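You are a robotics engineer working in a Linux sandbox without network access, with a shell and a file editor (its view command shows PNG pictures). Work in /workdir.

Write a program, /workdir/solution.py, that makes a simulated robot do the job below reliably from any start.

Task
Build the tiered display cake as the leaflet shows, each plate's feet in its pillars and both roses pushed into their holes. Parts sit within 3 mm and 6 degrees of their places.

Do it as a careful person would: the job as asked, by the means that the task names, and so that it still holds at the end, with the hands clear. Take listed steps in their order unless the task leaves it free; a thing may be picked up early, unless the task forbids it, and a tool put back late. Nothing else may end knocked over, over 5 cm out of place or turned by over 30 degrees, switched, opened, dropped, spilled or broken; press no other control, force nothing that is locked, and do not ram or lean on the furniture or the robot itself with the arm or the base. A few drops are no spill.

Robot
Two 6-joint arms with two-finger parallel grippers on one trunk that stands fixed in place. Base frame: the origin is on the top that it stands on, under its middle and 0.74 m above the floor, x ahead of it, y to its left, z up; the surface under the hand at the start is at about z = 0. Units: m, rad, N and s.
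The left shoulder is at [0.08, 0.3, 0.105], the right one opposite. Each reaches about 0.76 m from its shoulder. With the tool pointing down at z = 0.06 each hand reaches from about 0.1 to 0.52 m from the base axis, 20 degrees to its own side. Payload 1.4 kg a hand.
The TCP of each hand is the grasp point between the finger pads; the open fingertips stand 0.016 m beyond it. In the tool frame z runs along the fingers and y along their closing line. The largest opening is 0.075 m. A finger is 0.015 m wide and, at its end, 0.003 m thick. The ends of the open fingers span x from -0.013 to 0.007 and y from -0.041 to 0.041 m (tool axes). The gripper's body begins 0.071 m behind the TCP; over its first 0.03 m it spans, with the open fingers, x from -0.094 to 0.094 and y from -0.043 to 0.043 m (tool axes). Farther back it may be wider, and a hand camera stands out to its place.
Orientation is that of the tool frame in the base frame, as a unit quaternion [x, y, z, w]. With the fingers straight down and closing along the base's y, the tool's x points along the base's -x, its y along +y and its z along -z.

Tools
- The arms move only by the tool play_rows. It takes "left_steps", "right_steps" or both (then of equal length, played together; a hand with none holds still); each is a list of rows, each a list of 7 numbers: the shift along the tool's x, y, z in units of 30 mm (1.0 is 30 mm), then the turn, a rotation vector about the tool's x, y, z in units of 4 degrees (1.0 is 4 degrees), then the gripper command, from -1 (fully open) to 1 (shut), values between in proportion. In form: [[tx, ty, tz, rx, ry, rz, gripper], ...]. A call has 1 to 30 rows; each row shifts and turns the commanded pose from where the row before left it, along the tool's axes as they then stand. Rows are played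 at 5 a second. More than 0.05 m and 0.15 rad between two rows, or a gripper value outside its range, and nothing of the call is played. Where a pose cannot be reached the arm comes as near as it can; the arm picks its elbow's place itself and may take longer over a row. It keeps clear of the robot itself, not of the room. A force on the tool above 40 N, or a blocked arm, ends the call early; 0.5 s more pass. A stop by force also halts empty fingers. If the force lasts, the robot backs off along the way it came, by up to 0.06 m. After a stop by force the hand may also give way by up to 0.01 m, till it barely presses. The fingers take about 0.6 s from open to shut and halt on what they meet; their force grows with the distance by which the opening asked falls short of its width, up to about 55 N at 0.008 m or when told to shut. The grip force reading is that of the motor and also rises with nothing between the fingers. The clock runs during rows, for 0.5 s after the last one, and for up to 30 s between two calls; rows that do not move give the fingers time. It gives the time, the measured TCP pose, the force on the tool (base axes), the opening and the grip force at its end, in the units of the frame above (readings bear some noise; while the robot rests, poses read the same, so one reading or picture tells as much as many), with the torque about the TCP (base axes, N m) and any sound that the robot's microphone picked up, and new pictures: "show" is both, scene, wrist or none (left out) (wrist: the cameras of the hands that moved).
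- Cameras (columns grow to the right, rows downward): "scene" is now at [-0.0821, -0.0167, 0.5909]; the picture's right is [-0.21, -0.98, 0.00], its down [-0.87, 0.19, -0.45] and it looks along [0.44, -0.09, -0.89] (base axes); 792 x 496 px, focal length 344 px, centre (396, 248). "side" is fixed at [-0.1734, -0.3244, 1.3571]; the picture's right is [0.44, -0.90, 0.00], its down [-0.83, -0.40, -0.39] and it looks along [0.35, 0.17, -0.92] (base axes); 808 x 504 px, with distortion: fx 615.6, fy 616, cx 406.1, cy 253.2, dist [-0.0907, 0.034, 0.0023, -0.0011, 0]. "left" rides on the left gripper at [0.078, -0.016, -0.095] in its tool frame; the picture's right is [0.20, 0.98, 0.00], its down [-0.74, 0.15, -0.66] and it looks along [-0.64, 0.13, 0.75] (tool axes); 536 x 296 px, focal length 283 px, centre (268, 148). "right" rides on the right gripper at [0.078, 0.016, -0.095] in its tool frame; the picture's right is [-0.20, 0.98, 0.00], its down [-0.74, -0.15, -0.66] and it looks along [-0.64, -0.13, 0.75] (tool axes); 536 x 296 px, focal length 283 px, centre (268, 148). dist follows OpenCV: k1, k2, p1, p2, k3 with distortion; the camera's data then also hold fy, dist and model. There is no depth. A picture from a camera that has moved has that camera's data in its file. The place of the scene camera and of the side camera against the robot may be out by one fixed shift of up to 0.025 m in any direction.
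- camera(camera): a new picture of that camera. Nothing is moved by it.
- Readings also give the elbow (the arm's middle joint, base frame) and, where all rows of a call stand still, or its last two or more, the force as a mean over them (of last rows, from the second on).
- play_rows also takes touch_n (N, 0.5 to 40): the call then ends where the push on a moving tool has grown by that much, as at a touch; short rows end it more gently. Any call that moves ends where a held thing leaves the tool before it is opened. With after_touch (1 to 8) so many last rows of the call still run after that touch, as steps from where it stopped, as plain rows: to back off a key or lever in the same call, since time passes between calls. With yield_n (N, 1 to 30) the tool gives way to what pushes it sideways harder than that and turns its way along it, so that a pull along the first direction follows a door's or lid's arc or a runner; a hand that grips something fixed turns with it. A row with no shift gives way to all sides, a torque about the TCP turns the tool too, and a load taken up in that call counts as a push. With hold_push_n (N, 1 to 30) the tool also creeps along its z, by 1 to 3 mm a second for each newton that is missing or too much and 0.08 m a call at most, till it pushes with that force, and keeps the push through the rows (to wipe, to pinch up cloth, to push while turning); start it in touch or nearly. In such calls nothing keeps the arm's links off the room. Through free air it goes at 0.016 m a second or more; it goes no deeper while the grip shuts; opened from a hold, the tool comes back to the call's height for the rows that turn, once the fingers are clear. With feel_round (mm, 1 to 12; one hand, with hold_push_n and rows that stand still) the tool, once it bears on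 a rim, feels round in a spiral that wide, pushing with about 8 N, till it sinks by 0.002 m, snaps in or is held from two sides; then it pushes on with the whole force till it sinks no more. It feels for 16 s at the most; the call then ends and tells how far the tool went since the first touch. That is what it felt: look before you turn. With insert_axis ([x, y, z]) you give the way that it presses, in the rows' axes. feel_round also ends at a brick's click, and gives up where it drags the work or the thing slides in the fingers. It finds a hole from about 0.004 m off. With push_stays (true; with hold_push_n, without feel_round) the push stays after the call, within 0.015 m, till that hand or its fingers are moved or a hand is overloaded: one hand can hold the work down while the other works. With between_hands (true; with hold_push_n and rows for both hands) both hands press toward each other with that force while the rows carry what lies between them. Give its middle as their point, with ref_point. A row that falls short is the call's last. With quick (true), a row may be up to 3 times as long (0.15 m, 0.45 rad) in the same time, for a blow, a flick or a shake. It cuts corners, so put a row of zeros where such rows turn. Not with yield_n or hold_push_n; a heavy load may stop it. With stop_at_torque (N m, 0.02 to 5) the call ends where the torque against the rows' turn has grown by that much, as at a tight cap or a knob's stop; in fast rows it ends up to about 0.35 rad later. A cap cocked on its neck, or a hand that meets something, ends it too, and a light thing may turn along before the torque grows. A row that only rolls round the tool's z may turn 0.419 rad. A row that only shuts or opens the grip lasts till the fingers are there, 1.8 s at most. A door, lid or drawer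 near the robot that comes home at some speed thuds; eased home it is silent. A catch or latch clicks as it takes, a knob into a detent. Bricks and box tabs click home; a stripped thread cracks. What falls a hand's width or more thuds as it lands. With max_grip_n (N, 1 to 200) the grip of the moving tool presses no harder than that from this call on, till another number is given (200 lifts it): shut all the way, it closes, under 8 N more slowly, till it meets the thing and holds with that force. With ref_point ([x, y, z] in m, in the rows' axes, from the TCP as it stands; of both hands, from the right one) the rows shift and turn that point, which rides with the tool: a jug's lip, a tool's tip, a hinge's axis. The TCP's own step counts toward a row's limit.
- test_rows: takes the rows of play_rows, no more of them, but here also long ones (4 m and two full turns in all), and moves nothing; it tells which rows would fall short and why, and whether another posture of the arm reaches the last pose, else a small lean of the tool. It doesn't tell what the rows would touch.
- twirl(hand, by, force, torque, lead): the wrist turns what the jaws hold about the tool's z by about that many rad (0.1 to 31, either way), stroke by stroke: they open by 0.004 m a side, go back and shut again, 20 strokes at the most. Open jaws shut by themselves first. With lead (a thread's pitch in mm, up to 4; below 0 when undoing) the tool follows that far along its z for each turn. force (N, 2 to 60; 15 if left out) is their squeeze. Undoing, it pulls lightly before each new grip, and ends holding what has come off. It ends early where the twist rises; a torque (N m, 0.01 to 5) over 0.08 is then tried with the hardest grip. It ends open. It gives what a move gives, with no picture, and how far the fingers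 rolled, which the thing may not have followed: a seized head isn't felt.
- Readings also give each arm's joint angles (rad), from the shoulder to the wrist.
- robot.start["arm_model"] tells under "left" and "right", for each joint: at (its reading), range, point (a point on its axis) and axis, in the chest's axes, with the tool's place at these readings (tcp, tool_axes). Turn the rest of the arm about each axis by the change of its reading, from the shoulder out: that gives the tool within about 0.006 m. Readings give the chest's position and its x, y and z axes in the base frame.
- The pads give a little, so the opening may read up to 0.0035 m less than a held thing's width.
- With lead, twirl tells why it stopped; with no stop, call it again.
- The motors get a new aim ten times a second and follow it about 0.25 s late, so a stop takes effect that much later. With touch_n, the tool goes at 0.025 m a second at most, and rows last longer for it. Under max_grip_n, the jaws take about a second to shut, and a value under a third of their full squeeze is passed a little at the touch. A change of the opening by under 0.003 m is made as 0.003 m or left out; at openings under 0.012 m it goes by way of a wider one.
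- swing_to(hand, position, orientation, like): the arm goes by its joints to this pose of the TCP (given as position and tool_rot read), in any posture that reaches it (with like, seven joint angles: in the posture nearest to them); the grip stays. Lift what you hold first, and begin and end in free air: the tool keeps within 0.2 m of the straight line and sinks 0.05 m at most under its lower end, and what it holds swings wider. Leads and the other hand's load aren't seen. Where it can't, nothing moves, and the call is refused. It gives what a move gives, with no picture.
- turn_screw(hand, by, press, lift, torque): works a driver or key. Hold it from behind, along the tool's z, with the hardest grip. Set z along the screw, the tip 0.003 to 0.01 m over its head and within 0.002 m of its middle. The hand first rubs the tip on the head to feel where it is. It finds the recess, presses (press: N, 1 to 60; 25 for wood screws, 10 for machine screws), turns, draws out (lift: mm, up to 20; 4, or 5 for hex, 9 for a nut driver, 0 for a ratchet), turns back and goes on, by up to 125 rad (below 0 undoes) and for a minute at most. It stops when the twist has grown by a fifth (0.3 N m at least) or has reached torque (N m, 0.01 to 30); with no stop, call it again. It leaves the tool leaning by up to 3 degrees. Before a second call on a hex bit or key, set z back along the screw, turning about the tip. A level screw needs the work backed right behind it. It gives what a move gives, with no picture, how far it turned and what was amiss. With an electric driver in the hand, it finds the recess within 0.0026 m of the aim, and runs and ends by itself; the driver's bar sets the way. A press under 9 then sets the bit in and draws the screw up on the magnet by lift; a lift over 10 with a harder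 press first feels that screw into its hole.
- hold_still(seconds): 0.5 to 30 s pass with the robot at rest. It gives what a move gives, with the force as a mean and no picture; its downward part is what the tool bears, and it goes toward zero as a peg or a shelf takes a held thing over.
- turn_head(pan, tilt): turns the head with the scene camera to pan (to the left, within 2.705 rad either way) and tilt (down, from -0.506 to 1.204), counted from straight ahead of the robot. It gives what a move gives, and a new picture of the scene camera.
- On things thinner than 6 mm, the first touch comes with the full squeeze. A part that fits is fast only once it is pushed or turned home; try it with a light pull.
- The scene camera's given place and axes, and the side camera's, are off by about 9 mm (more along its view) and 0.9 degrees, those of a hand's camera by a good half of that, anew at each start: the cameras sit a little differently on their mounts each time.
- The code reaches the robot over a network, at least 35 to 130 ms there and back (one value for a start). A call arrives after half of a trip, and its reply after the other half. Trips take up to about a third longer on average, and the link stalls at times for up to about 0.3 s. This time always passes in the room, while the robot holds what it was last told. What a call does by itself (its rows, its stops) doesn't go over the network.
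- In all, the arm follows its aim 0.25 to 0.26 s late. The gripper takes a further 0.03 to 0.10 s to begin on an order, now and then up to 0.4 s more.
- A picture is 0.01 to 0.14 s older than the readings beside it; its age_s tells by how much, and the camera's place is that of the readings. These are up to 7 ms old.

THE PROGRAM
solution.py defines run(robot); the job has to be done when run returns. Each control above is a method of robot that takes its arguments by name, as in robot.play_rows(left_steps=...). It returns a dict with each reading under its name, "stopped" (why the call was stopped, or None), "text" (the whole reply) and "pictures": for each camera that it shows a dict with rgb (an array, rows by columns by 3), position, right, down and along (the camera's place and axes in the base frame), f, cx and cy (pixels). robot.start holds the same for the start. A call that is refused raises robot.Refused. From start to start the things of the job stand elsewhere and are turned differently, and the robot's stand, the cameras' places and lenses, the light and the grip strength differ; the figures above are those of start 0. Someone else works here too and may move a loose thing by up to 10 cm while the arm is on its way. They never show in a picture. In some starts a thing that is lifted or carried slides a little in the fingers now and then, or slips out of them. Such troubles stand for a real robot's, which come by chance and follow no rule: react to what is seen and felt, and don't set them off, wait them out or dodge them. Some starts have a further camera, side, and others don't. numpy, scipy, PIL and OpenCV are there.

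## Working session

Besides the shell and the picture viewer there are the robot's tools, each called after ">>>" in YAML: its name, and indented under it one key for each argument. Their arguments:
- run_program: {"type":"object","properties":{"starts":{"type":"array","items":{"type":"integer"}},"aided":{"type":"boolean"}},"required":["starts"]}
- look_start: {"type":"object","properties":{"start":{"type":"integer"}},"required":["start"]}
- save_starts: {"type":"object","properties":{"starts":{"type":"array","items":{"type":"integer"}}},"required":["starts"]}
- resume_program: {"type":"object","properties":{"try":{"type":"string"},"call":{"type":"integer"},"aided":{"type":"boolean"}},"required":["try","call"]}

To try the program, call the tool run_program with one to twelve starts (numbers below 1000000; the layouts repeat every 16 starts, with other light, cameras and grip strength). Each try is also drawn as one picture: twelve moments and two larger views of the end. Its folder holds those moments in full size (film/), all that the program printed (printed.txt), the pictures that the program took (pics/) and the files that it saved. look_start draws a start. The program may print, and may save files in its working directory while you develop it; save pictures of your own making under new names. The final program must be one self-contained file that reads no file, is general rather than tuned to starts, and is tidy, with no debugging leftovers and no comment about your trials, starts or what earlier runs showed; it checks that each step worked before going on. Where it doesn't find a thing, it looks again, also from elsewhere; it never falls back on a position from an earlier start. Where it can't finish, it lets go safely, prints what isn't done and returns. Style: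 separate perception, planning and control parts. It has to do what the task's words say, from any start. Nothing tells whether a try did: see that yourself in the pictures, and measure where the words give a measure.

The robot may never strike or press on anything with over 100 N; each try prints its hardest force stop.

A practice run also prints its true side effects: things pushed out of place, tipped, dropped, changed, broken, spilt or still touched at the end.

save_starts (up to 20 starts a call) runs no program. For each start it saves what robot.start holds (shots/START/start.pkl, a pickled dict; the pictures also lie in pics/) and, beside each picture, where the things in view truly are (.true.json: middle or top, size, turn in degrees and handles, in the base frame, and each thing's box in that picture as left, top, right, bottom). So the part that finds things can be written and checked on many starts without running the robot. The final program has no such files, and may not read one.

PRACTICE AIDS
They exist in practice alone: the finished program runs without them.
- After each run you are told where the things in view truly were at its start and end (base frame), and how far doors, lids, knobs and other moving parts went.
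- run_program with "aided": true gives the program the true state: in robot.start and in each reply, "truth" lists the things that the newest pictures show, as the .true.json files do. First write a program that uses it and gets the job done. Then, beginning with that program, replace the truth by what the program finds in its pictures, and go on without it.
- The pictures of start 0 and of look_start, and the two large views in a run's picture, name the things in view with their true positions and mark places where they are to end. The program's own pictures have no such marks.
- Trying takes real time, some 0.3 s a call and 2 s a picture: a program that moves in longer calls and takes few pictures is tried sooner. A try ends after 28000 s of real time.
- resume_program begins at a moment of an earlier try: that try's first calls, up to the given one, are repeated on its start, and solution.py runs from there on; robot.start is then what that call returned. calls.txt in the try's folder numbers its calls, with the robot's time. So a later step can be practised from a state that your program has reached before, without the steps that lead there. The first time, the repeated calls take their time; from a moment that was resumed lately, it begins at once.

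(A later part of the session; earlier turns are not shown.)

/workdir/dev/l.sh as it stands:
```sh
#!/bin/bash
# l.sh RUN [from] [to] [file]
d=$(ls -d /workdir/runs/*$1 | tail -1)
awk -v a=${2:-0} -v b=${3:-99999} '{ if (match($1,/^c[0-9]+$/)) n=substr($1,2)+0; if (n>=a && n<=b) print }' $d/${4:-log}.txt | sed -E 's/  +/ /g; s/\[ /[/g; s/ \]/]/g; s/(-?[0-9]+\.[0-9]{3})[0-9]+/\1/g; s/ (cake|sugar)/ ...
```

>>> resume_program:
  try: "020_start0"
  call: 308
  aided: true

```text
start 0: the program ran to its end; ended at 1255 s after 359 calls; force stops 0; side effects: none; picture: runs/021_start0/film.png
truly, at the start (base frame, m): middle cake tier middle [0.29, -0.4, 0.063], turned -90.0 degrees; top cake tier middle [0.455, -0.405, 0.06], turned -90.0 degrees; tall pillar middle [0.188, 0.064, 0.032], turned -111.0 degrees; short pillar middle [0.136, -0.097, 0.009], turned 26.0 degrees; tall pillar middle [0.113, 0.194, 0.032], turned 49.0 degrees; short pillar middle [0.217, 0.174, 0.009], turned 101.0 degrees; tall pillar middle [0.445, 0.234, 0.032], turned -107.0 degrees; short pillar middle [0.495, -0.13, 0.009], turned -177.0 degrees; tall pillar middle [0.214, 0.11, 0.032], turned 165.0 degrees; short pillar middle [0.412, 0.027, 0.009], turned 133.0 degrees; pink sugar rose middle [0.467, -0.037, 0.019], turned 66.0 degrees; red sugar rose middle [0.439, 0.167, 0.019], turned 26.0 degrees; bottom cake tier middle [0.31, -0.15, 0.032], turned -90.0 degrees; leaflet middle [0.606, 0.101, 0.133], turned -89.0 degrees
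truly, at the end (base frame, m): middle cake tier middle [0.311, -0.149, 0.135], turned 0.0 degrees; top cake tier middle [0.312, -0.15, 0.22], turned -90.0 degrees; tall pillar middle [0.274, -0.187, 0.083], turned 109.0 degrees; short pillar middle [0.333, -0.171, 0.176], turned 170.0 degrees; tall pillar middle [0.347, -0.187, 0.083], turned -132.0 degrees; short pillar middle [0.289, -0.172, 0.176], turned 18.0 degrees; tall pillar middle [0.347, -0.113, 0.083], turned 133.0 degrees; short pillar middle [0.289, -0.128, 0.176], turned 33.0 degrees; tall pillar middle [0.274, -0.113, 0.083], turned 164.0 degrees; short pillar middle [0.333, -0.128, 0.176], turned -9.0 degrees; pink sugar rose middle [0.31, -0.15, 0.07], turned 95.0 degrees; red sugar rose middle [0.311, -0.15, 0.25], turned 7.0 degrees; bottom cake tier middle [0.31, -0.15, 0.032], turned -90.0 degrees
middle tier: a straight move of the left arm leaves its reach
```

```bash
cd /workdir && W=190 dev/l.sh _start0 58 | grep -v "^ \| stock" | head -48
```

```text
c308 checkpoint 5 middle tier 
c311 tier located <middle tier [.291 -.396 .063] tilt .2 az -113 s .72> TRUE middle tier [.29, -.4, .063] tilt 0 yaw -90.0 #1
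c311 pick right 7.32 .02 [.982 .178 -.052] [. .998 -.052 .074 -.002 .000] 
c318 closing [.116 -.183 .032 -.184 -.083 -.099] 
c319 gripped .003 
c321 onward left 4.19 True [.464 -.885 .] [.389 .171 .139] 
c332 held <middle tier [.332 .122 .154] tilt 3.0 az 104 s .61> [-.887 .670 -3.220 -2.990 -.977 .298] TRUE middle tier [.331, .12, .156] tilt 3 yaw -1.0 #3 #4
c335 SETBACK a straight move of the left arm leaves its reach 
c335 onward left 4.19 True [.464 -.885 .] [.389 .171 .139] 
c344 held <middle tier [.332 .12 .157] tilt .5 az 54 s .57> [-1.245 -.461 .154 -.368 .169 -.585] TRUE middle tier [.332, .118, .158] tilt 0 yaw -1.0 #5 #6
c361 closing [.392 .196 -.695 -.073 .354 .148] 
c362 gripped .003 
c366 onward left 0 False [.467 -.884 .001] [.366 -.097 .116] 
c376 anchor .759 [.067 .251 -.337 .130 -.120 .] 
c376 anchor .609 [-1.347 .771 -1.005 .110 .110 .000] 
c376 held <middle tier [.311 -.149 .167] tilt .9 az -120 s .70> [.262 -.060 -1.863 .932 -.426 -.119] TRUE middle tier [.31, -.151, .167] tilt 1 yaw .0 #7 #8
c387 anchor .616 [-1.374 .760 -1.028 .124 .139 .000] 
c387 held <middle tier [.311 -.148 .147] tilt .4 az 152 s .66> [.280 .075 .414 .047 -.050 .073] TRUE middle tier [.311, -.15, .147] tilt 0 yaw .0 #9
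c387 aimed [-.822 -.080 -1.665 .163 .312 -.090] 
c388 lowered .000 [-.138 -.311 -.986 .364 .529 -.153] 
c389 pressed 2 -.001 [-.056 -.15 .602 -.086 .334 -.084] 
c394 anchor .541 [-1.406 .688 -1.04 .107 .193 .] 
c394 check <middle tier [.311 -.147 .134] tilt .2 az -172 s .68> [.512 1.607 .212 .025 -.181 .] TRUE middle tier [.311, -.149, .135] tilt 0 yaw .0 #10
c394 checkpoint 6 short pillar 
c401 located <short pillar [.136 -.095 .008] tilt 91.7 az -65 s .73> <short pillar [.136 -.095 .009] tilt 92.2 az -65 s .61> TRUE short pillar [.136, -.097, .009] tilt 91 yaw 26.0 #12 #13
c401 pick right .368 .034 [-.161 .341 -.925] [.939 . -.342 -.032 . .020] 
c406 hover <short pillar [.139 -.094 .008] tilt 92.2 az -64 s .57> .619 TRUE short pillar [.136, -.097, .009] tilt 91 yaw 26.0 #14
c409 closing [-.134 .000 -.744 -.041 .304 -.313] 
c410 gripped .015 
c412 held <short pillar [.141 -.098 .044] tilt 92.9 az -63 s .42> [-1.651 2.909 .001 .643 .282 .758] TRUE short pillar [.139, -.103, .045] tilt 91 yaw 27.0 #15
c412 onward right .303 False [.152 .929 -.335] [.331 -.180 .202] 
c418 anchor .801 [1.454 1.134 .328 .086 .072 -.137] 
c418 anchor .843 [.876 .480 .642 .030 .086 -.032] 
c418 held <short pillar [.331 -.173 .213] tilt 1.1 az -126 s .56> [-1.461 -2.015 2.692 1.180 -.680 -.009] TRUE short pillar [.331, -.173, .213] tilt 2 yaw 170.0 #16 #17
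c427 anchor .807 [.904 .456 .720 .038 .084 -.037] 
c428 anchor .765 [2.039 1.098 .127 -.127 .040 .086] 
c428 held <short pillar [.332 -.170 .192] tilt 1.1 az -60 s .54> [-.721 .058 .034 1.000 .596 -.010] TRUE short pillar [.332, -.171, .193] tilt 1 yaw 170.0 #18 #19
c428 aimed [.985 -.372 -.025 -.955 -.544 .] 
c429 lowered .001 [-.389 .789 -1.443 .058 .146 .355] 
c430 pressed 2 3.03e-05 [.108 .804 -.057 .277 -.045 .013] 
c434 anchor .688 [.919 .005 .694 .037 .052 -.150] 
c435 anchor .674 [.908 1.022 .115 -.011 .083 -.107] 
c435 check <short pillar [.333 -.171 .175] tilt 1.1 az -34 s .53> [-.100 -.217 .123 .606 .913 .000] TRUE short pillar [.333, -.172, .176] tilt 0 yaw 170.0 #20 #21
c435 checkpoint 7 short pillar 
c439 located <short pillar [.412 .028 .009] tilt 90.3 az 43 s .76> <short pillar [.413 .028 .009] tilt 91.5 az 43 s .71> TRUE short pillar [.412, .027, .009] tilt 91 yaw 133.0 #23 #24
c439 pick left .617 .034 [.107 .101 -.989] [-.984 . .173 .034 . .002] 
c443 hover <short pillar [.412 .027 .009] tilt 91.9 az 43 s .70> .745 TRUE short pillar [.412, .027, .009] tilt 91 yaw 133.0 #25
c446 closing [-.035 -.581 -.139 .030 -.116 -.015] 
```

```bash
cd /workdir && wc -l src/*.py dev/*.py && cat src/j_job.py
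```

```text
   236 src/a_geometry.py
   199 src/b_shapes.py
   235 src/c_view.py
    98 src/d_find.py
    86 src/e_calibrate.py
   132 src/f_space.py
   224 src/g_plan.py
   192 src/h_control.py
   232 src/i_scene.py
   233 src/j_job.py
    80 dev/base.py
    14 dev/build.py
    65 dev/cal1.py
    29 dev/cal2.py
    29 dev/cal3.py
    31 dev/cal4.py
    21 dev/cal5.py
    24 dev/cal6.py
    61 dev/dbg.py
     9 dev/dry.py
     7 dev/ed.py
    19 dev/kin.py
    98 dev/lib.py
    12 dev/mont.py
    22 dev/p1.py
    30 dev/p2.py
    22 dev/p3.py
    28 dev/p4.py
    21 dev/plantest.py
     7 dev/show.py
    22 dev/x1.py
    59 dev/x2.py
    43 dev/x3.py
    22 dev/x4.py
    37 dev/x5.py
    14 dev/x6.py
  2693 total


@dataclass(eq=False)
class Step:
    """One part, the tier that carries it, and its place on that tier."""
    name: str
    shape: Turned
    base: Turned
    place: np.ndarray


FAR_FIRST = [3, 0, 2, 1]
LEAFLET_STEPS = [
    Step("pink rose", ROSE, BOTTOM, BOTTOM.holes[4]),
    *(Step("tall pillar", TALL, BOTTOM, hole) for hole in BOTTOM.holes[FAR_FIRST]),
    Step("middle tier", MIDDLE, BOTTOM, UP * (BOTTOM.top + TALL.top)),
    *(Step("short pillar", SHORT, MIDDLE, hole) for hole in MIDDLE.holes[FAR_FIRST]),
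    Step("top tier", TOP, MIDDLE, UP * (MIDDLE.top + SHORT.top)),
    Step("red rose", ROSE, TOP, TOP.holes[0])]


class Fitting:
    """Carries out one step: takes the part, brings it over its seat, sets it in and checks it."""

    def __init__(self, bench, step):
        self.bench, self.rig, self.step = bench, bench.rig, step
        self.name, self.shape, self.is_tier = step.name, step.shape, step.shape in STANDS
        self.base = bench.tiers[step.base]
        self.seat = self.base.frame @ shift(step.place)
        self.passed_over = 0

    def space_for(self, hand, width, load=None, ignored=()):
        return Space(self.rig.arm(hand).model, self.bench.besides(*ignored), None, width, load)

    def carry_out(self):
        for _ in range(4):
            try:
                delivery = Delivery(self.shape, self.seat, self.space_for)
                arm = next((arm for arm in self.rig.arms if arm.load), None) or self.pick(delivery)
                arm = self.bring(arm, delivery)
                self.set_in(arm)
                self.check(self.rig.other(arm))
                return
            except Setback as setback:
                print(f"{self.name}: {setback}")
                note("SETBACK", setback)  #D
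                for arm in self.rig.arms:
                    if not self.holds(arm):
                        arm.open(max(arm.width, grip_width(self.shape) + 10 * MM))
        raise Setback(f"the {self.name} could not be put in place")

    def holds(self, arm):
        narrowest = 1.5 * MM if self.is_tier else 0.5 * grip_width(self.shape)
        return bool(arm.load) and narrowest < arm.width < grip_width(self.shape) + 4 * MM

    def make_sure_of(self, arm):
        if not self.holds(arm):
            raise Setback(f"it is not in the {arm.hand} hand")

    def approach(self, move, share=1.0):
        arm = self.rig.arm(move.hand)
        if not arm.load:
            arm.open(move.opening)
        self.bench.go(arm, arm.model.solve(move.before(share)))
        arm.settle(move.before(share), 1.5 * MM)
        return arm

    def close_on(self, arm, move, part):
        arm.reach(move.before(0.5), tolerance=1 * MM)
        arm.reach(move.tool, tolerance=0.8 * MM)
        note("closing", gap(arm.tool, move.tool) * ([1e3] * 3 + [57.3] * 3))  #D
        arm.grip(200 if self.is_tier else 30)
        arm.load = part.moved(inverse(arm.tool))
        if not self.is_tier:
            arm.load = between_pads(arm.load)
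        note("gripped", arm.width)  #D
        self.make_sure_of(arm)

    def pick(self, delivery):
        bench = self.bench
        part, views = bench.locate_tier(self.shape) if self.is_tier else bench.locate(self.name, self.passed_over)
        move = delivery.picking(part)
        if not move:
            self.passed_over += 1
            raise Setback("no hand can take it where it lies")
        note("pick", move.hand, move.cost, move.opening, move.tool[:3, 2], (inverse(move.tool) @ part.frame)[:3, 2:].T.ravel())  #D
        arm = self.approach(move)
        if not self.is_tier:
            view, others = self.rig.look(arm), bench.besides(part)
            seen = fit(part, [view] + views, resting_belief(part), others)
            score = fit(seen, [view], near(seen.frame, 0.5 * MM, 1 * DEG), others, (2,)).score
            note("hover", seen, score, true_near(seen.centre), view=view, things=[seen], others=others)  #D
            if score < 0.3 or norm(seen.centre - part.centre) > 6 * MM:
                raise Setback("it is no longer where it was")
            move.tool = seen.frame @ inverse(part.frame) @ move.tool
            part = bench.revise(part, seen)
        self.close_on(arm, move, part)
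        bench.forget(part)
        if self.is_tier:
            arm.bear(WEIGHTS[self.shape])
            arm.reach(shift(0.025 * UP) @ move.tool, 0.004, tolerance=2 * MM)
        else:
            arm.glide(move.before())
            self.study_load(arm, [self.rig.look(arm)])
        return arm

    def study_load(self, arm, views):
        """Finds how the part lies in the hand."""
        self.make_sure_of(arm)
        seen = find_held(arm.held, arm.tool, views, self.bench.things)
        note("held", seen, gap(arm.held.frame, seen.frame) * ([1e3] * 3 + [57.3] * 3), true_near(seen.centre), view=views, things=[seen], others=self.bench.things)  #D
        if seen.score > 0.25:
            arm.load = seen.moved(inverse(arm.tool))

    def bring(self, arm, delivery):
        """Gets the part over its seat, in the sight of the other hand; gives the arm that then holds it."""
        for _ in range(6):
            move, planned = delivery.onward(arm.hand, arm.load), arm.load
            if not move:
                break
            note("onward", move.hand, move.cost, move.offer is not None, move.tool[:3, 2], move.tool[:3, 3])  #D
            if move.offer is not None:
                arm = self.hand_over(arm, move)
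                continue
            self.approach(move)
            self.make_sure_of(arm)
            self.study_load(arm, [self.bench.anchored(view, self.base) for view in self.views_of_load(arm)])
            change = gap(planned.frame, arm.load.frame)
            if norm(change[:3]) < 6 * MM and norm(change[3:]) < 6 * DEG:
                return arm
        raise Setback("there is no way to its seat")

    def views_of_load(self, arm):
        """Pictures of the held part from two sides; the other hand stays where it took the last."""
        held, observer, watch = arm.held, self.rig.other(arm), self.bench.watch
        if self.is_tier:
            first = watch([observer], held.at(-0.01 * UP), (0.2, 0.24, 0.28), (25, 35, 45), held.at(ring(self.shape.radius, 0, np.arange(6))))
            return [first, watch([observer], held.at(-0.02 * UP), (0.15, 0.18, 0.22, 0.26), (-5, 0, 5, 10, 17, 25), held.at(self.shape.feet - 7 * MM * UP),
                                 lambda d: 6 * d[:, 2] + 2 * d @ unit(first.eye - held.centre))]
        own = self.rig.look(arm)
        sights = np.r_[held.at(np.linspace(self.shape.bottom, self.shape.top, 6)[:, None] * UP), [self.seat[:3, 3] + 5 * MM * UP]]
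        return [own, watch([observer], held.at(-6 * MM * UP), (0.15, 0.18, 0.22, 0.27), (12, 22, 35), sights,
                           lambda d: 2 * np.abs(d @ unit(own.eye - held.centre)) - np.abs(d @ arm.tool[:3, 1]))]

    def hand_over(self, giver, move):
        self.bench.go(giver, giver.model.solve(move.offer))
        giver.settle(move.offer, 1.5 * MM)
        planned = giver.load.moved(move.offer)
        self.study_load(giver, [view.doubted() for view in self.views_of_load(giver)])
        change = gap(planned.frame, giver.held.frame)
        if norm(change[:3]) > 6 * MM or norm(change[3:]) > 6 * DEG:
            return giver
        grasp = inverse(planned.frame) @ move.tool
        move.tool = giver.held.frame @ grasp
        taker = self.approach(move, 1.3)
        if not self.is_tier:
            self.study_load(giver, [self.rig.look(taker), self.rig.look(giver).doubted()])
            move.tool = giver.held.frame @ grasp
        self.close_on(taker, move, giver.held)
        if self.is_tier:
            taker.bear(giver.weight)
        self.let_go(giver, move.opening, giver.tool[:3, :3] @ leaving(giver.load) * 1.3)
        if not self.is_tier:
            self.study_load(taker, [self.rig.look(taker)])
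        return taker

    @staticmethod
    def let_go(arm, opening, away):
        if arm.weight:
            arm.bear(0.0)
        start = arm.tool
        arm.open(opening)
        arm.glide(shift(away) @ start, 0.006)

    def set_in(self, arm):
        """Lowers the part into its seat, pushes it home and lets go."""
        tip, depth = arm.load.at(UP * self.shape.bottom), -self.shape.bottom
        cameras = [self.rig.other(arm)] + [arm] * (not self.is_tier)

        def goal(height=0.0):
            return shift(height * UP) @ seated_pose(arm.held, self.seat) @ inverse(arm.load.frame)

        def height():
            return arm.held.frame[2, 3] - self.seat[2, 3]

        arm.reach(goal(depth + 10 * MM), 0.005, point=tip, tolerance=1 * MM)
        for _ in range(3):
            arm.reach(goal(depth + 4 * MM), 0.004, point=tip)
            self.study_load(arm, [self.bench.anchored(self.rig.look(camera), self.base) for camera in cameras])
            miss = gap(arm.tool @ shift(tip), goal(depth + 4 * MM) @ shift(tip))
            note("aimed", miss * ([1e3] * 3 + [57.3] * 3))  #D
            if norm(miss[:2]) < 1.2 * MM and norm(miss[3:]) < (1.2 if self.is_tier else 3) * DEG:
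                break
        home = goal()
        arm.glide(home, 0.003)
        note("lowered", height(), gap(arm.tool, home) * ([1e3] * 3 + [57.3] * 3))  #D
        for force in (3, 5, 8, 12, 16, 20, 24, 28) if self.shape is ROSE else (2, 4, 6):
            if force > 8 and height() > depth - 2 * MM or height() < 0.5 * MM and force > 3:
                break
            arm.press(home, force)
            note("pressed", force, height(), gap(arm.tool, home) * ([1e3] * 3 + [57.3] * 3))  #D
        if height() > depth / 2:
            arm.glide(goal(0.035))
            raise Setback("it does not go into its seat")
        arm.press(arm.tool, arm.weight)
        away = arm.tool[:3, :3] @ leaving(arm.load) if self.is_tier else 0.035 * UP
        self.placed = replace(arm.held, frame=seated_pose(arm.held, self.seat))
        self.let_go(arm, grip_width(self.shape) + (14 if self.is_tier else 8) * MM, away)

    def check(self, observer):
        views = [self.bench.anchored(self.rig.look(camera), self.base) for camera in [observer] + [self.rig.other(observer)] * (not self.is_tier)]
        seen = fit(self.placed, views, near(self.placed.frame, 2 * MM, 3 * DEG), self.bench.things)
        miss = gap(self.placed.frame, seen.frame)
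        note("check", seen, miss * ([1e3] * 3 + [57.3] * 3), true_near(seen.centre), view=views, things=[seen], others=self.bench.things)  #D
        if self.is_tier:
            self.bench.tiers[self.shape] = replace(seen, frame=self.seat)
        else:
            self.bench.seated.append(self.placed)


def run(robot):
    bench = restore()  #D
    if not bench:  #D
        bench = Bench(Rig(robot))
        bench.explore()
        bench.search([step.name for step in LEAFLET_STEPS if step.shape not in STANDS])
        bench.done = 0
    for step in LEAFLET_STEPS[bench.done:]:
        checkpoint(bench, bench.done, step.name)  #D
        Fitting(bench, step).carry_out()
        bench.done += 1
    for arm in bench.rig.arms:
        bench.park(arm)
```

```bash
cd /workdir && cat src/i_scene.py src/h_control.py
```

```text
# ======================================================================================
# The job
# ======================================================================================

class Bench:
    """Keeps track of what is where, by taking the cameras to where they see it."""

    def __init__(self, rig):
        self.rig = rig
        self.calibration = Calibration([arm.model for arm in rig.arms], [arm.read_pose for arm in rig.arms])
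        self.tiers, self.furniture = {}, {}
        self.loose, self.seated = [], []
        self.floor, self.head = 0.135, None

    @property
    def fixtures(self):
        return list(self.tiers.values()) + list(self.furniture.values()) + self.seated

    @property
    def things(self):
        return self.fixtures + self.loose

    def besides(self, *ignored):
        return [thing for thing in self.things if thing not in ignored]

    def forget(self, part):
        self.loose = [other for other in self.loose if other is not part]
        self.tiers.pop(part.shape, None)

    def revise(self, old, new):
        self.forget(old)
        if new.shape in STANDS:
            self.tiers[new.shape] = new
        else:
            self.loose.append(new)
        return new

    def support(self, spot):
        """The height of what a part would lie on at a spot."""
        rack = self.furniture.get(RACK)
        return RACK.top if rack and RACK.distance(rack.local(spot) * [1, 1, 0] + RACK.middle) < -8 * MM else 0.0

    # ---- Getting about ----

    @staticmethod
    def bulk_of(arm, drops=(0.0,)):
        space = Space(arm.model, [], None, arm.width, arm.load)
        return np.concatenate([space.spheres(arm.q) - drop * UP for drop in drops]), np.tile(space.radii, len(drops))

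    def space(self, arm, other_arm=None):
        return Space(arm.model, self.things, other_arm, arm.width, arm.load, self.floor)

    def go(self, arm, q):
        other = self.rig.other(arm)
        if not other.load and self.space(arm, self.bulk_of(other)).crowded(q):
            self.park(other)
        try:
            arm.travel(self.space(arm, self.bulk_of(other)), q, 0.012 if arm.weight else 0.03)
        except Setback:
            arm.model.shunned.append(q)
            raise

    def park(self, arm):
        side = arm.model.side
        q = arm.model.solve(pose(turn(2, 0.3 * side) @ turn(1, 135 * DEG), [0.28, 0.39 * side, 0.27]))
        if effort(arm.q, q) > 0.05:
            arm.travel(self.space(arm, self.bulk_of(self.rig.other(arm))), q)

    def watch(self, arms, target, ranges, elevations, sights=None, dislike=lambda outward: 0, ignored=()):
        """Takes a picture of a target with one of the arms, from the handiest place that has a clear sight of it."""
        sights, choices = target[None] if sights is None else sights, []
        for arm in arms:
            other = self.rig.other(arm)
            space = Space(arm.model, self.things, other.load and self.bulk_of(other, (0, 0.035)), floor=self.floor)
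            postures, cameras = viewpoints(space, target, ranges, elevations)
            outward = cameras[:, :3, 3] - target
            cost = 0.3 * effort(postures, arm.q) + 4 * norm(outward) + dislike(unit(outward)) + 0.3 * stretch(arm.model, postures)
            for n in np.argsort(cost)[:150]:
                bodies = [(arm.model, postures[n], WIDEST)] + [(other.model, other.q, other.width)] * bool(other.load)
                hidden = 1 - View(arm.first_picture, cameras[n], Bulk(bodies)).shows(sights, self.besides(*ignored)).mean()
                choices.append((cost[n] + 4 * hidden, arm, postures[n]))
                if not hidden:
                    break
        if not choices:
            raise Setback("no camera can get a sight of the place")
        _, arm, q = min(choices, key=lambda choice: choice[0])
        self.go(arm, q)
        arm.open()
        return self.rig.look(arm)

    def look_down(self, spot, ranges):
        return self.watch(self.rig.arms, spot, ranges, (45, 60, 75, 85), dislike=lambda d: -4 * d[:, 2], ignored=self.things)

    # ---- Getting to know the place ----

    def explore(self):
        for arm in self.rig.arms:
            arm.anchor()
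        self.overview()
        self.calibration.mark(self.tiers[BOTTOM])
        self.park(self.rig.left)
        for arm in self.rig.arms:
            self.park(self.rig.other(arm))
            self.survey(arm, BOTTOM, 10, (0.2, 0.26, 0.32))
        self.find_tiers()
        note("calibrated", self.calibration.values, list(self.tiers.values()))  #D
        self.park(self.rig.right)
        self.overview()
        self.floor = 0.075

    def overview(self):
        """Finds the bottom tier, the leaflet and the rack in a picture from the head."""
        view = self.rig.look()
        seen = find_fixture(BOTTOM, view, np.arange(-45, 45, 15) * DEG, unsure=0.012)
        if not seen or seen.score < 0.5:
            raise Setback("the bottom tier is not in sight")
        cake = self.tiers.setdefault(BOTTOM, replace(seen, frame=levelled(seen.frame, 0.0), name="bottom tier"))
        view.frame = self.head = cake.frame @ inverse(seen.frame) @ view.frame
        for shape, yaws, lean in ((LEAFLET, range(-30, 31, 6), LEAFLET_LEAN), (RACK, range(-90, 90, 10), 0)):
            found = find_fixture(shape, view, np.array(yaws) * DEG, lean=lean, others=[cake])
            if found and found.score > 0.4:
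                self.furniture[shape] = found
        note("overview", seen, list(self.furniture.values()))  #D

    def survey(self, arm, shape, count, ranges):
        """Calibrates an arm by pictures of a tier from many sides."""
        calibration, views, good = self.calibration, [], 0
        postures, _ = viewpoints(self.space(arm), self.tiers[shape].at(UP * shape.top), ranges, (25, 40, 55, 70, 85), 0.04)
        for q in varied(postures[arm.model.slack(postures) > 0.15], count, arm.q):
            self.go(arm, q)
            views.append(self.rig.look(arm))
            others = self.besides(self.tiers[shape])
            guess = slide(self.tiers[shape], views[-1], 0.06 if len(calibration.sightings[arm.model]) < 3 else 0.02, others)
            seen = fit(guess, views[-1:], near(guess.frame, 0.02, 0.06), others, (12, 8, 5, 3, 2))
            if seen.score > 0.55:
                calibration.add(arm.model, arm.read_pose, arm.lag, views[-1], seen)
                tips = find_fingertips(views, arm.model, arm.width) if len(views) > 4 else None
                if tips is not None:
                    calibration.tips[arm.model] = views[-1], arm.width, tips
                misfit, good = calibration.solve(), good + 1
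                self.tiers.update(calibration.marks)
            note("cal", arm.hand, guess.score, seen.score, good and misfit, view=views[-1], things=[seen])  #D
        if good < count / 2 or misfit > 2.5:
            raise Setback(f"the {arm.hand} camera's pictures of the {self.tiers[shape].name} do not agree")

    def find_tiers(self):
        cake = self.tiers[BOTTOM]
        view = self.look_down(cake.centre + [0.06, -0.25, 0.03], (0.3, 0.34))
        for shape, name in ((MIDDLE, "middle tier"), (TOP, "top tier")):
            tier = find_fixture(shape, view, np.arange(-45, 45, 15) * DEG if shape is MIDDLE else [0.0], STAND_HEIGHT, others=self.fixtures)
            note("tier", tier, view=view, things=[tier])  #D
            self.tiers[shape] = replace(tier, name=name, frame=levelled(tier.frame, STAND_HEIGHT))
            self.calibration.mark(self.tiers[shape])
        for shape in STANDS:
            self.survey(self.rig.right, shape, 3, (0.19, 0.24))
        for shape in STANDS:
            self.furniture[STANDS[shape]] = Thing(STANDS[shape], self.tiers[shape].frame)
            self.furniture[BRACKETS[shape]] = Thing(BRACKETS[shape], shift(self.tiers[shape].centre * [1, 1, 0]))

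    # ---- Finding parts ----

    def take_stock(self, view, farthest):
        """Replaces what is known of the loose parts by what a view shows of them."""
        found = find_parts(view, self.fixtures, self.support, farthest)
        note("stock", found, view=view, things=found, others=self.fixtures)  #D

        def outdated(part):
            in_sight = Outline(part, view, self.fixtures).share > 0.9 and norm(part.centre - view.eye) < farthest - 0.03
            return in_sight or any(norm(part.centre - new.centre) < 0.03 and (new.shape is ROSE) == (part.shape is ROSE)
                                   for new in found)
        self.loose = [part for part in self.loose if not outdated(part)] + found
        return found

    def search(self, names):
        """Looks over the table, with the head and then with the hands, until these loose parts are known."""
        def all_known():
            return not Counter(names) - Counter(part.name for part in self.loose)

        for arm in self.rig.arms:
            self.park(arm)
        self.take_stock(self.rig.look().placed(self.head), 1.0)
        for y, x in zip(*grid([0.42, 0.2, -0.02, -0.24, -0.46], [0.17, 0.42])):
            if all_known():
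                break
            with suppress(Setback):
                self.take_stock(self.look_down(np.array([x, y, 0.0]), (0.3, 0.34, 0.4))[1], 0.5)

    def locate(self, name, passed_over=0):
        """A loose part of this name, freshly seen from above and from the side, and those views."""
        if not any(part.name == name for part in self.loose):
            self.search([name])
        known = sorted((part for part in self.loose if part.name == name),
                       key=lambda part: -min(other.shape.distance(other.local(part.centre)) for other in self.besides(part)))
        if not known:
            raise Setback(f"no {name} is in sight")
        rough = known[passed_over % len(known)]
        above = self.look_down(rough.centre, (0.21, 0.25, 0.3))
        self.forget(rough)
        part = min((part for part in self.take_stock(above, 0.37) if part.name == name),
                   key=lambda part: norm(part.centre - rough.centre), default=None)
        if not part:
            raise Setback(f"the {name} is not where it was")
        aside = self.watch(self.rig.arms, part.centre, (0.16, 0.2, 0.25), (30, 42, 55), ignored=[part],
                           dislike=lambda d: 3 * d @ unit(above.eye - part.centre))
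        views = [above.doubted(), aside.doubted()]
        seen = explain_patch(views, above.project(part.centre), [part.shape], self.besides(part), self.support(part.centre))
        note("located", part, seen, true_near(seen.centre), view=views, things=[seen], others=self.besides(part))  #D
        if seen.score < 0.35:
            raise Setback(f"two pictures of the {name} do not agree")
        return self.revise(part, replace(seen, name=name)), views

    def locate_tier(self, shape):
        rough = self.tiers[shape]
        view = self.look_down(rough.centre, (0.22, 0.26, 0.3))
        others = self.besides(rough)
        guess = slide(rough, view, 0.02, others)
        seen = fit(guess, [view], near(guess.frame, [0.01, 0.01, 1 * MM], [0.005, 0.005, 0.1]), others, (10, 6, 4, 2.5, 2))
        note("tier located", seen, true_near(seen.centre), view=view, things=[seen], others=others)  #D
        if seen.score < 0.5:
            raise Setback(f"the {rough.name} is not where it was")
        seen = self.revise(rough, replace(seen, frame=levelled(seen.frame, STAND_HEIGHT)))
        self.take_stock(view, 0.4)
        return seen, [view]

    def anchored(self, view, tier):
        """The view with its camera's pose corrected by what it shows of a tier that is in place."""
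        others = self.besides(tier) + [arm.held for arm in self.rig.arms if arm.load]
        seen = fit(tier, [view], near(tier.frame, 1.5 * MM, 0.4 * DEG), others)
        note("anchor", seen.score, gap(tier.frame, seen.frame) * ([1e3] * 3 + [57.3] * 3))  #D
        return view.placed(tier.frame @ inverse(seen.frame) @ view.frame, 0.3 * MM) if seen.score > 0.4 else view.doubted()


# ======================================================================================
# Control
# ======================================================================================

class Setback(Exception):
    """A step did not go as planned; the job looks again and tries anew."""


class Arm:
    """Moves one arm through rows, and corrects the lag of its soft joints by the readings."""

    FRICTION = DEG * np.array([0.2, 0.45, 0.35, 0.4, 0.5, 0.4])
    USUAL_LEAD = DEG * np.array([0, -0.3, -0.4, -0.3, 0, 0])
    WAIST_PLAY = np.array([0.002, 0, 0, 0, 0, 0])

    def __init__(self, rig, hand):
        self.rig, self.hand, self.model = rig, hand, ArmModel(hand)
        self.first_picture = rig.robot.start["pictures"][hand]
        self.model.mount = inverse(self.read_pose) @ picture_frame(self.first_picture)
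        self.command = self.last_pose = self.read_pose
        self.heading, self.lag, self.lead = np.zeros((3, 6))
        self.opening = self.width
        self.load, self.weight = None, 0.0

    def read(self, name):
        return np.array(self.rig.reading[f"{self.hand}_{name}"])

    @property
    def read_pose(self):
        return pose(Rotation.from_quat(self.read("tool_rot")).as_matrix(), self.read("position"))

    def follow(self):
        """Takes in a new reading. No weight loads the waist, so it trails its motor by the gears' play."""
        before, now = self.model.motors(np.array([self.last_pose, self.read_pose]))
        self.lag, self.last_pose = np.clip(self.lag + before - now, -self.WAIST_PLAY, self.WAIST_PLAY), self.read_pose

    @property
    def q(self):
        return self.model.true_joints(self.model.motors(self.read_pose) + self.lag)

    @property
    def aim(self):
        return self.model.motors(self.command) + self.model.offsets

    @property
    def tool(self):
        return self.model.tool(self.q)

    @property
    def width(self):
        return float(self.read("width"))

    @property
    def held(self):
        return self.load.moved(self.tool)

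    def anchor(self):
        """Makes the robot's commanded pose and this arm's idea of it one and the same."""
        self.command = self.read_pose
        try:
            self.rig.take(self.rig.robot.swing_to(
                hand=self.hand, position=self.read("position").tolist(), orientation=self.read("tool_rot").tolist(),
                like=self.read("joint angles").tolist()))
        except self.rig.robot.Refused:
            pass

    def play(self, corners, pace=0.01, rest=0, **options):
        """Goes through the joint corners at up to pace metres a row, and then rests for some rows."""
        aims = [self.aim]
        for corner in corners:
            steps = gap(*(self.model.tool(np.linspace(aims[-1], corner, 21))[part] for part in (np.s_[:-1], np.s_[1:])))
            length = 20 * max(norm(steps[:, :3]).max(), norm(steps[:, 3:]).max() / 4)
            change = corner - aims[-1]
            self.heading = np.where(np.abs(change) > 1e-4, np.sign(change), self.heading)
            aims += list(np.linspace(aims[-1], corner, 2 + int(length / pace))[1:])
        aims += [aims[-1]] * rest
        tools = self.model.as_read(np.array(aims))
        steps = gap(np.eye(4), inverse(tools[:-1]) @ tools[1:]) / np.repeat([0.03, 4 * DEG], 3)
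        rows = np.c_[steps, np.full(len(steps), np.clip(1 - 2 * self.opening / WIDEST, -1, 1))].round(9)
        for first in range(0, len(rows), 30):
            self.rig.take(self.rig.robot.play_rows(**{f"{self.hand}_steps": rows[first:first + 30].tolist()}, **options))
            stopped = self.rig.reading["stopped"] or ("out of reach" in self.rig.reading["text"] and "out of reach")
            if stopped:
                self.anchor()
                raise Setback(f"the {self.hand} arm's move ended early: {stopped}")
        self.command = tools[-1]

    def aim_for(self, q, force=0.0):
        """The command that holds the arm in a posture while its load bears down on something with a force."""
        if not self.load:
            return q + self.lead
        point = apply(self.model.tool(q), self.load.centre[None])[..., 0, :]
        return q + self.lead + yielding(self.model, q, point, (self.weight - force) * UP)

    def learn_lead(self):
        """Notes how far the command is ahead of the arm, which must be at rest in free air."""
        self.lead = np.clip(self.lead + self.aim - self.aim_for(self.q), -5 * self.FRICTION, 5 * self.FRICTION)

    def travel(self, space, goal, pace=0.03):
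        corners = space.route(self.q, goal) or space.route(self.q, goal, margin=0.008)
        if not corners:
            raise Setback(f"the {self.hand} arm has no clear way")
        eased, self.lead = [], self.USUAL_LEAD
        for start, end in zip([self.q] + corners, corners):
            share = min(0.2, 0.03 / max(np.abs(end - start).max(), 1e-6))
            eased += [start + k * (end - start) for k in (share, 0.5, 1 - 2 * share, 1 - 0.5 * share, 1)]
        self.play(self.aim_for(np.array(eased)), pace, rest=1)
        self.learn_lead()

    def glide(self, goal, pace=0.008):
        """Moves the tool along a straight line. Friction changes sides in the joints that turn back."""
        start = self.tool
        way = gap(start, goal)
        count = 1 + int(max(norm(way[:3]), norm(way[3:]) / 4) / pace)
        q = self.model.solve(np.array([nudge(start, way * n / count) for n in range(1, count + 1)]))
        if not (self.model.slack(q) > -0.02).all():
            raise Setback(f"a straight move of the {self.hand} arm leaves its reach")
        turning_back = np.clip((self.q - q) * self.heading, 0, self.FRICTION)
        self.play(self.aim_for(q) - self.heading * turning_back, 1.5 * pace, rest=1)

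    def settle(self, goal, tolerance=0.5 * MM, point=np.zeros(3)):
        """Corrects the command until the tool, and above all a point on it, rests at the goal."""
        q = self.model.solve(goal)
        for gain in (1.0, 0.9, 0.7, 0.6, 0.5, 0.5):
            miss = gap(self.tool @ shift(point), goal @ shift(point))
            if not (tolerance < max(norm(miss[:3]), norm(miss[3:]) / 20) < 0.025 and np.isfinite(q).all()):
                break
            change = np.where(np.abs(q - self.q) > 0.03 * DEG, q - self.q, 0)
            self.play([self.aim + gain * (change - self.heading * self.FRICTION * (change * self.heading < 0))], rest=1)
        self.learn_lead()

    def reach(self, goal, pace=0.008, **settling):
        self.glide(goal, pace)
        self.settle(goal, **settling)

    def press(self, goal, force):
        """Pushes the load straight down with a force, on the upright line through the goal."""
        q = self.model.solve(shift(UP * (self.tool[2, 3] - goal[2, 3] - 1 * MM)) @ goal)
        self.play([self.aim_for(q if np.isfinite(q).all() else self.q, force)], rest=2)

    def bear(self, weight):
        """Takes the load's weight over, or hands it back, without moving."""
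        self.weight = weight
        self.play([self.aim_for(self.q)], rest=1)

    def open(self, width=WIDEST):
        self.opening, self.load, self.weight = width, None, 0.0
        if abs(self.width - width) > 2 * MM:
            self.play([], rest=2, max_grip_n=200)

    def grip(self, force):
        self.opening = 0.0
        self.play([], rest=4, max_grip_n=force)

    def feel(self):  #D
        self.play([], rest=3)  #D
        return self.read("mean force")  #D


def picture_frame(picture):
    axes = np.c_[picture["right"], picture["down"], picture["along"]]
    return pose(Rotation.from_matrix(axes).as_matrix(), picture["position"])


class Rig:
    """The robot: its two arms and its cameras."""

    def __init__(self, robot):
        self.robot, self.reading = robot, robot.start
        self.left, self.right = self.arms = [Arm(self, hand) for hand in HANDS]
        self.balances = {name: View(robot.start["pictures"][name], None, None).table_balance()
                         for name in HANDS + ("scene",)}

    def take(self, reading):
        self.reading = reading
        for arm in self.arms:
            arm.follow()

    def arm(self, hand):
        return self.arms[HANDS.index(hand)]

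    def other(self, arm):
        return self.right if arm is self.left else self.left

    def look(self, arm=None):
        """A new view from an arm's camera, or from the head's."""
        name = arm.hand if arm else "scene"
        picture = self.robot.camera(camera=name)["pictures"][name]
        frame = arm.tool @ arm.model.mount if arm else picture_frame(picture)
        return View(picture, frame, Bulk([(a.model, a.q, a.width) for a in self.arms]), self.balances[name])
```

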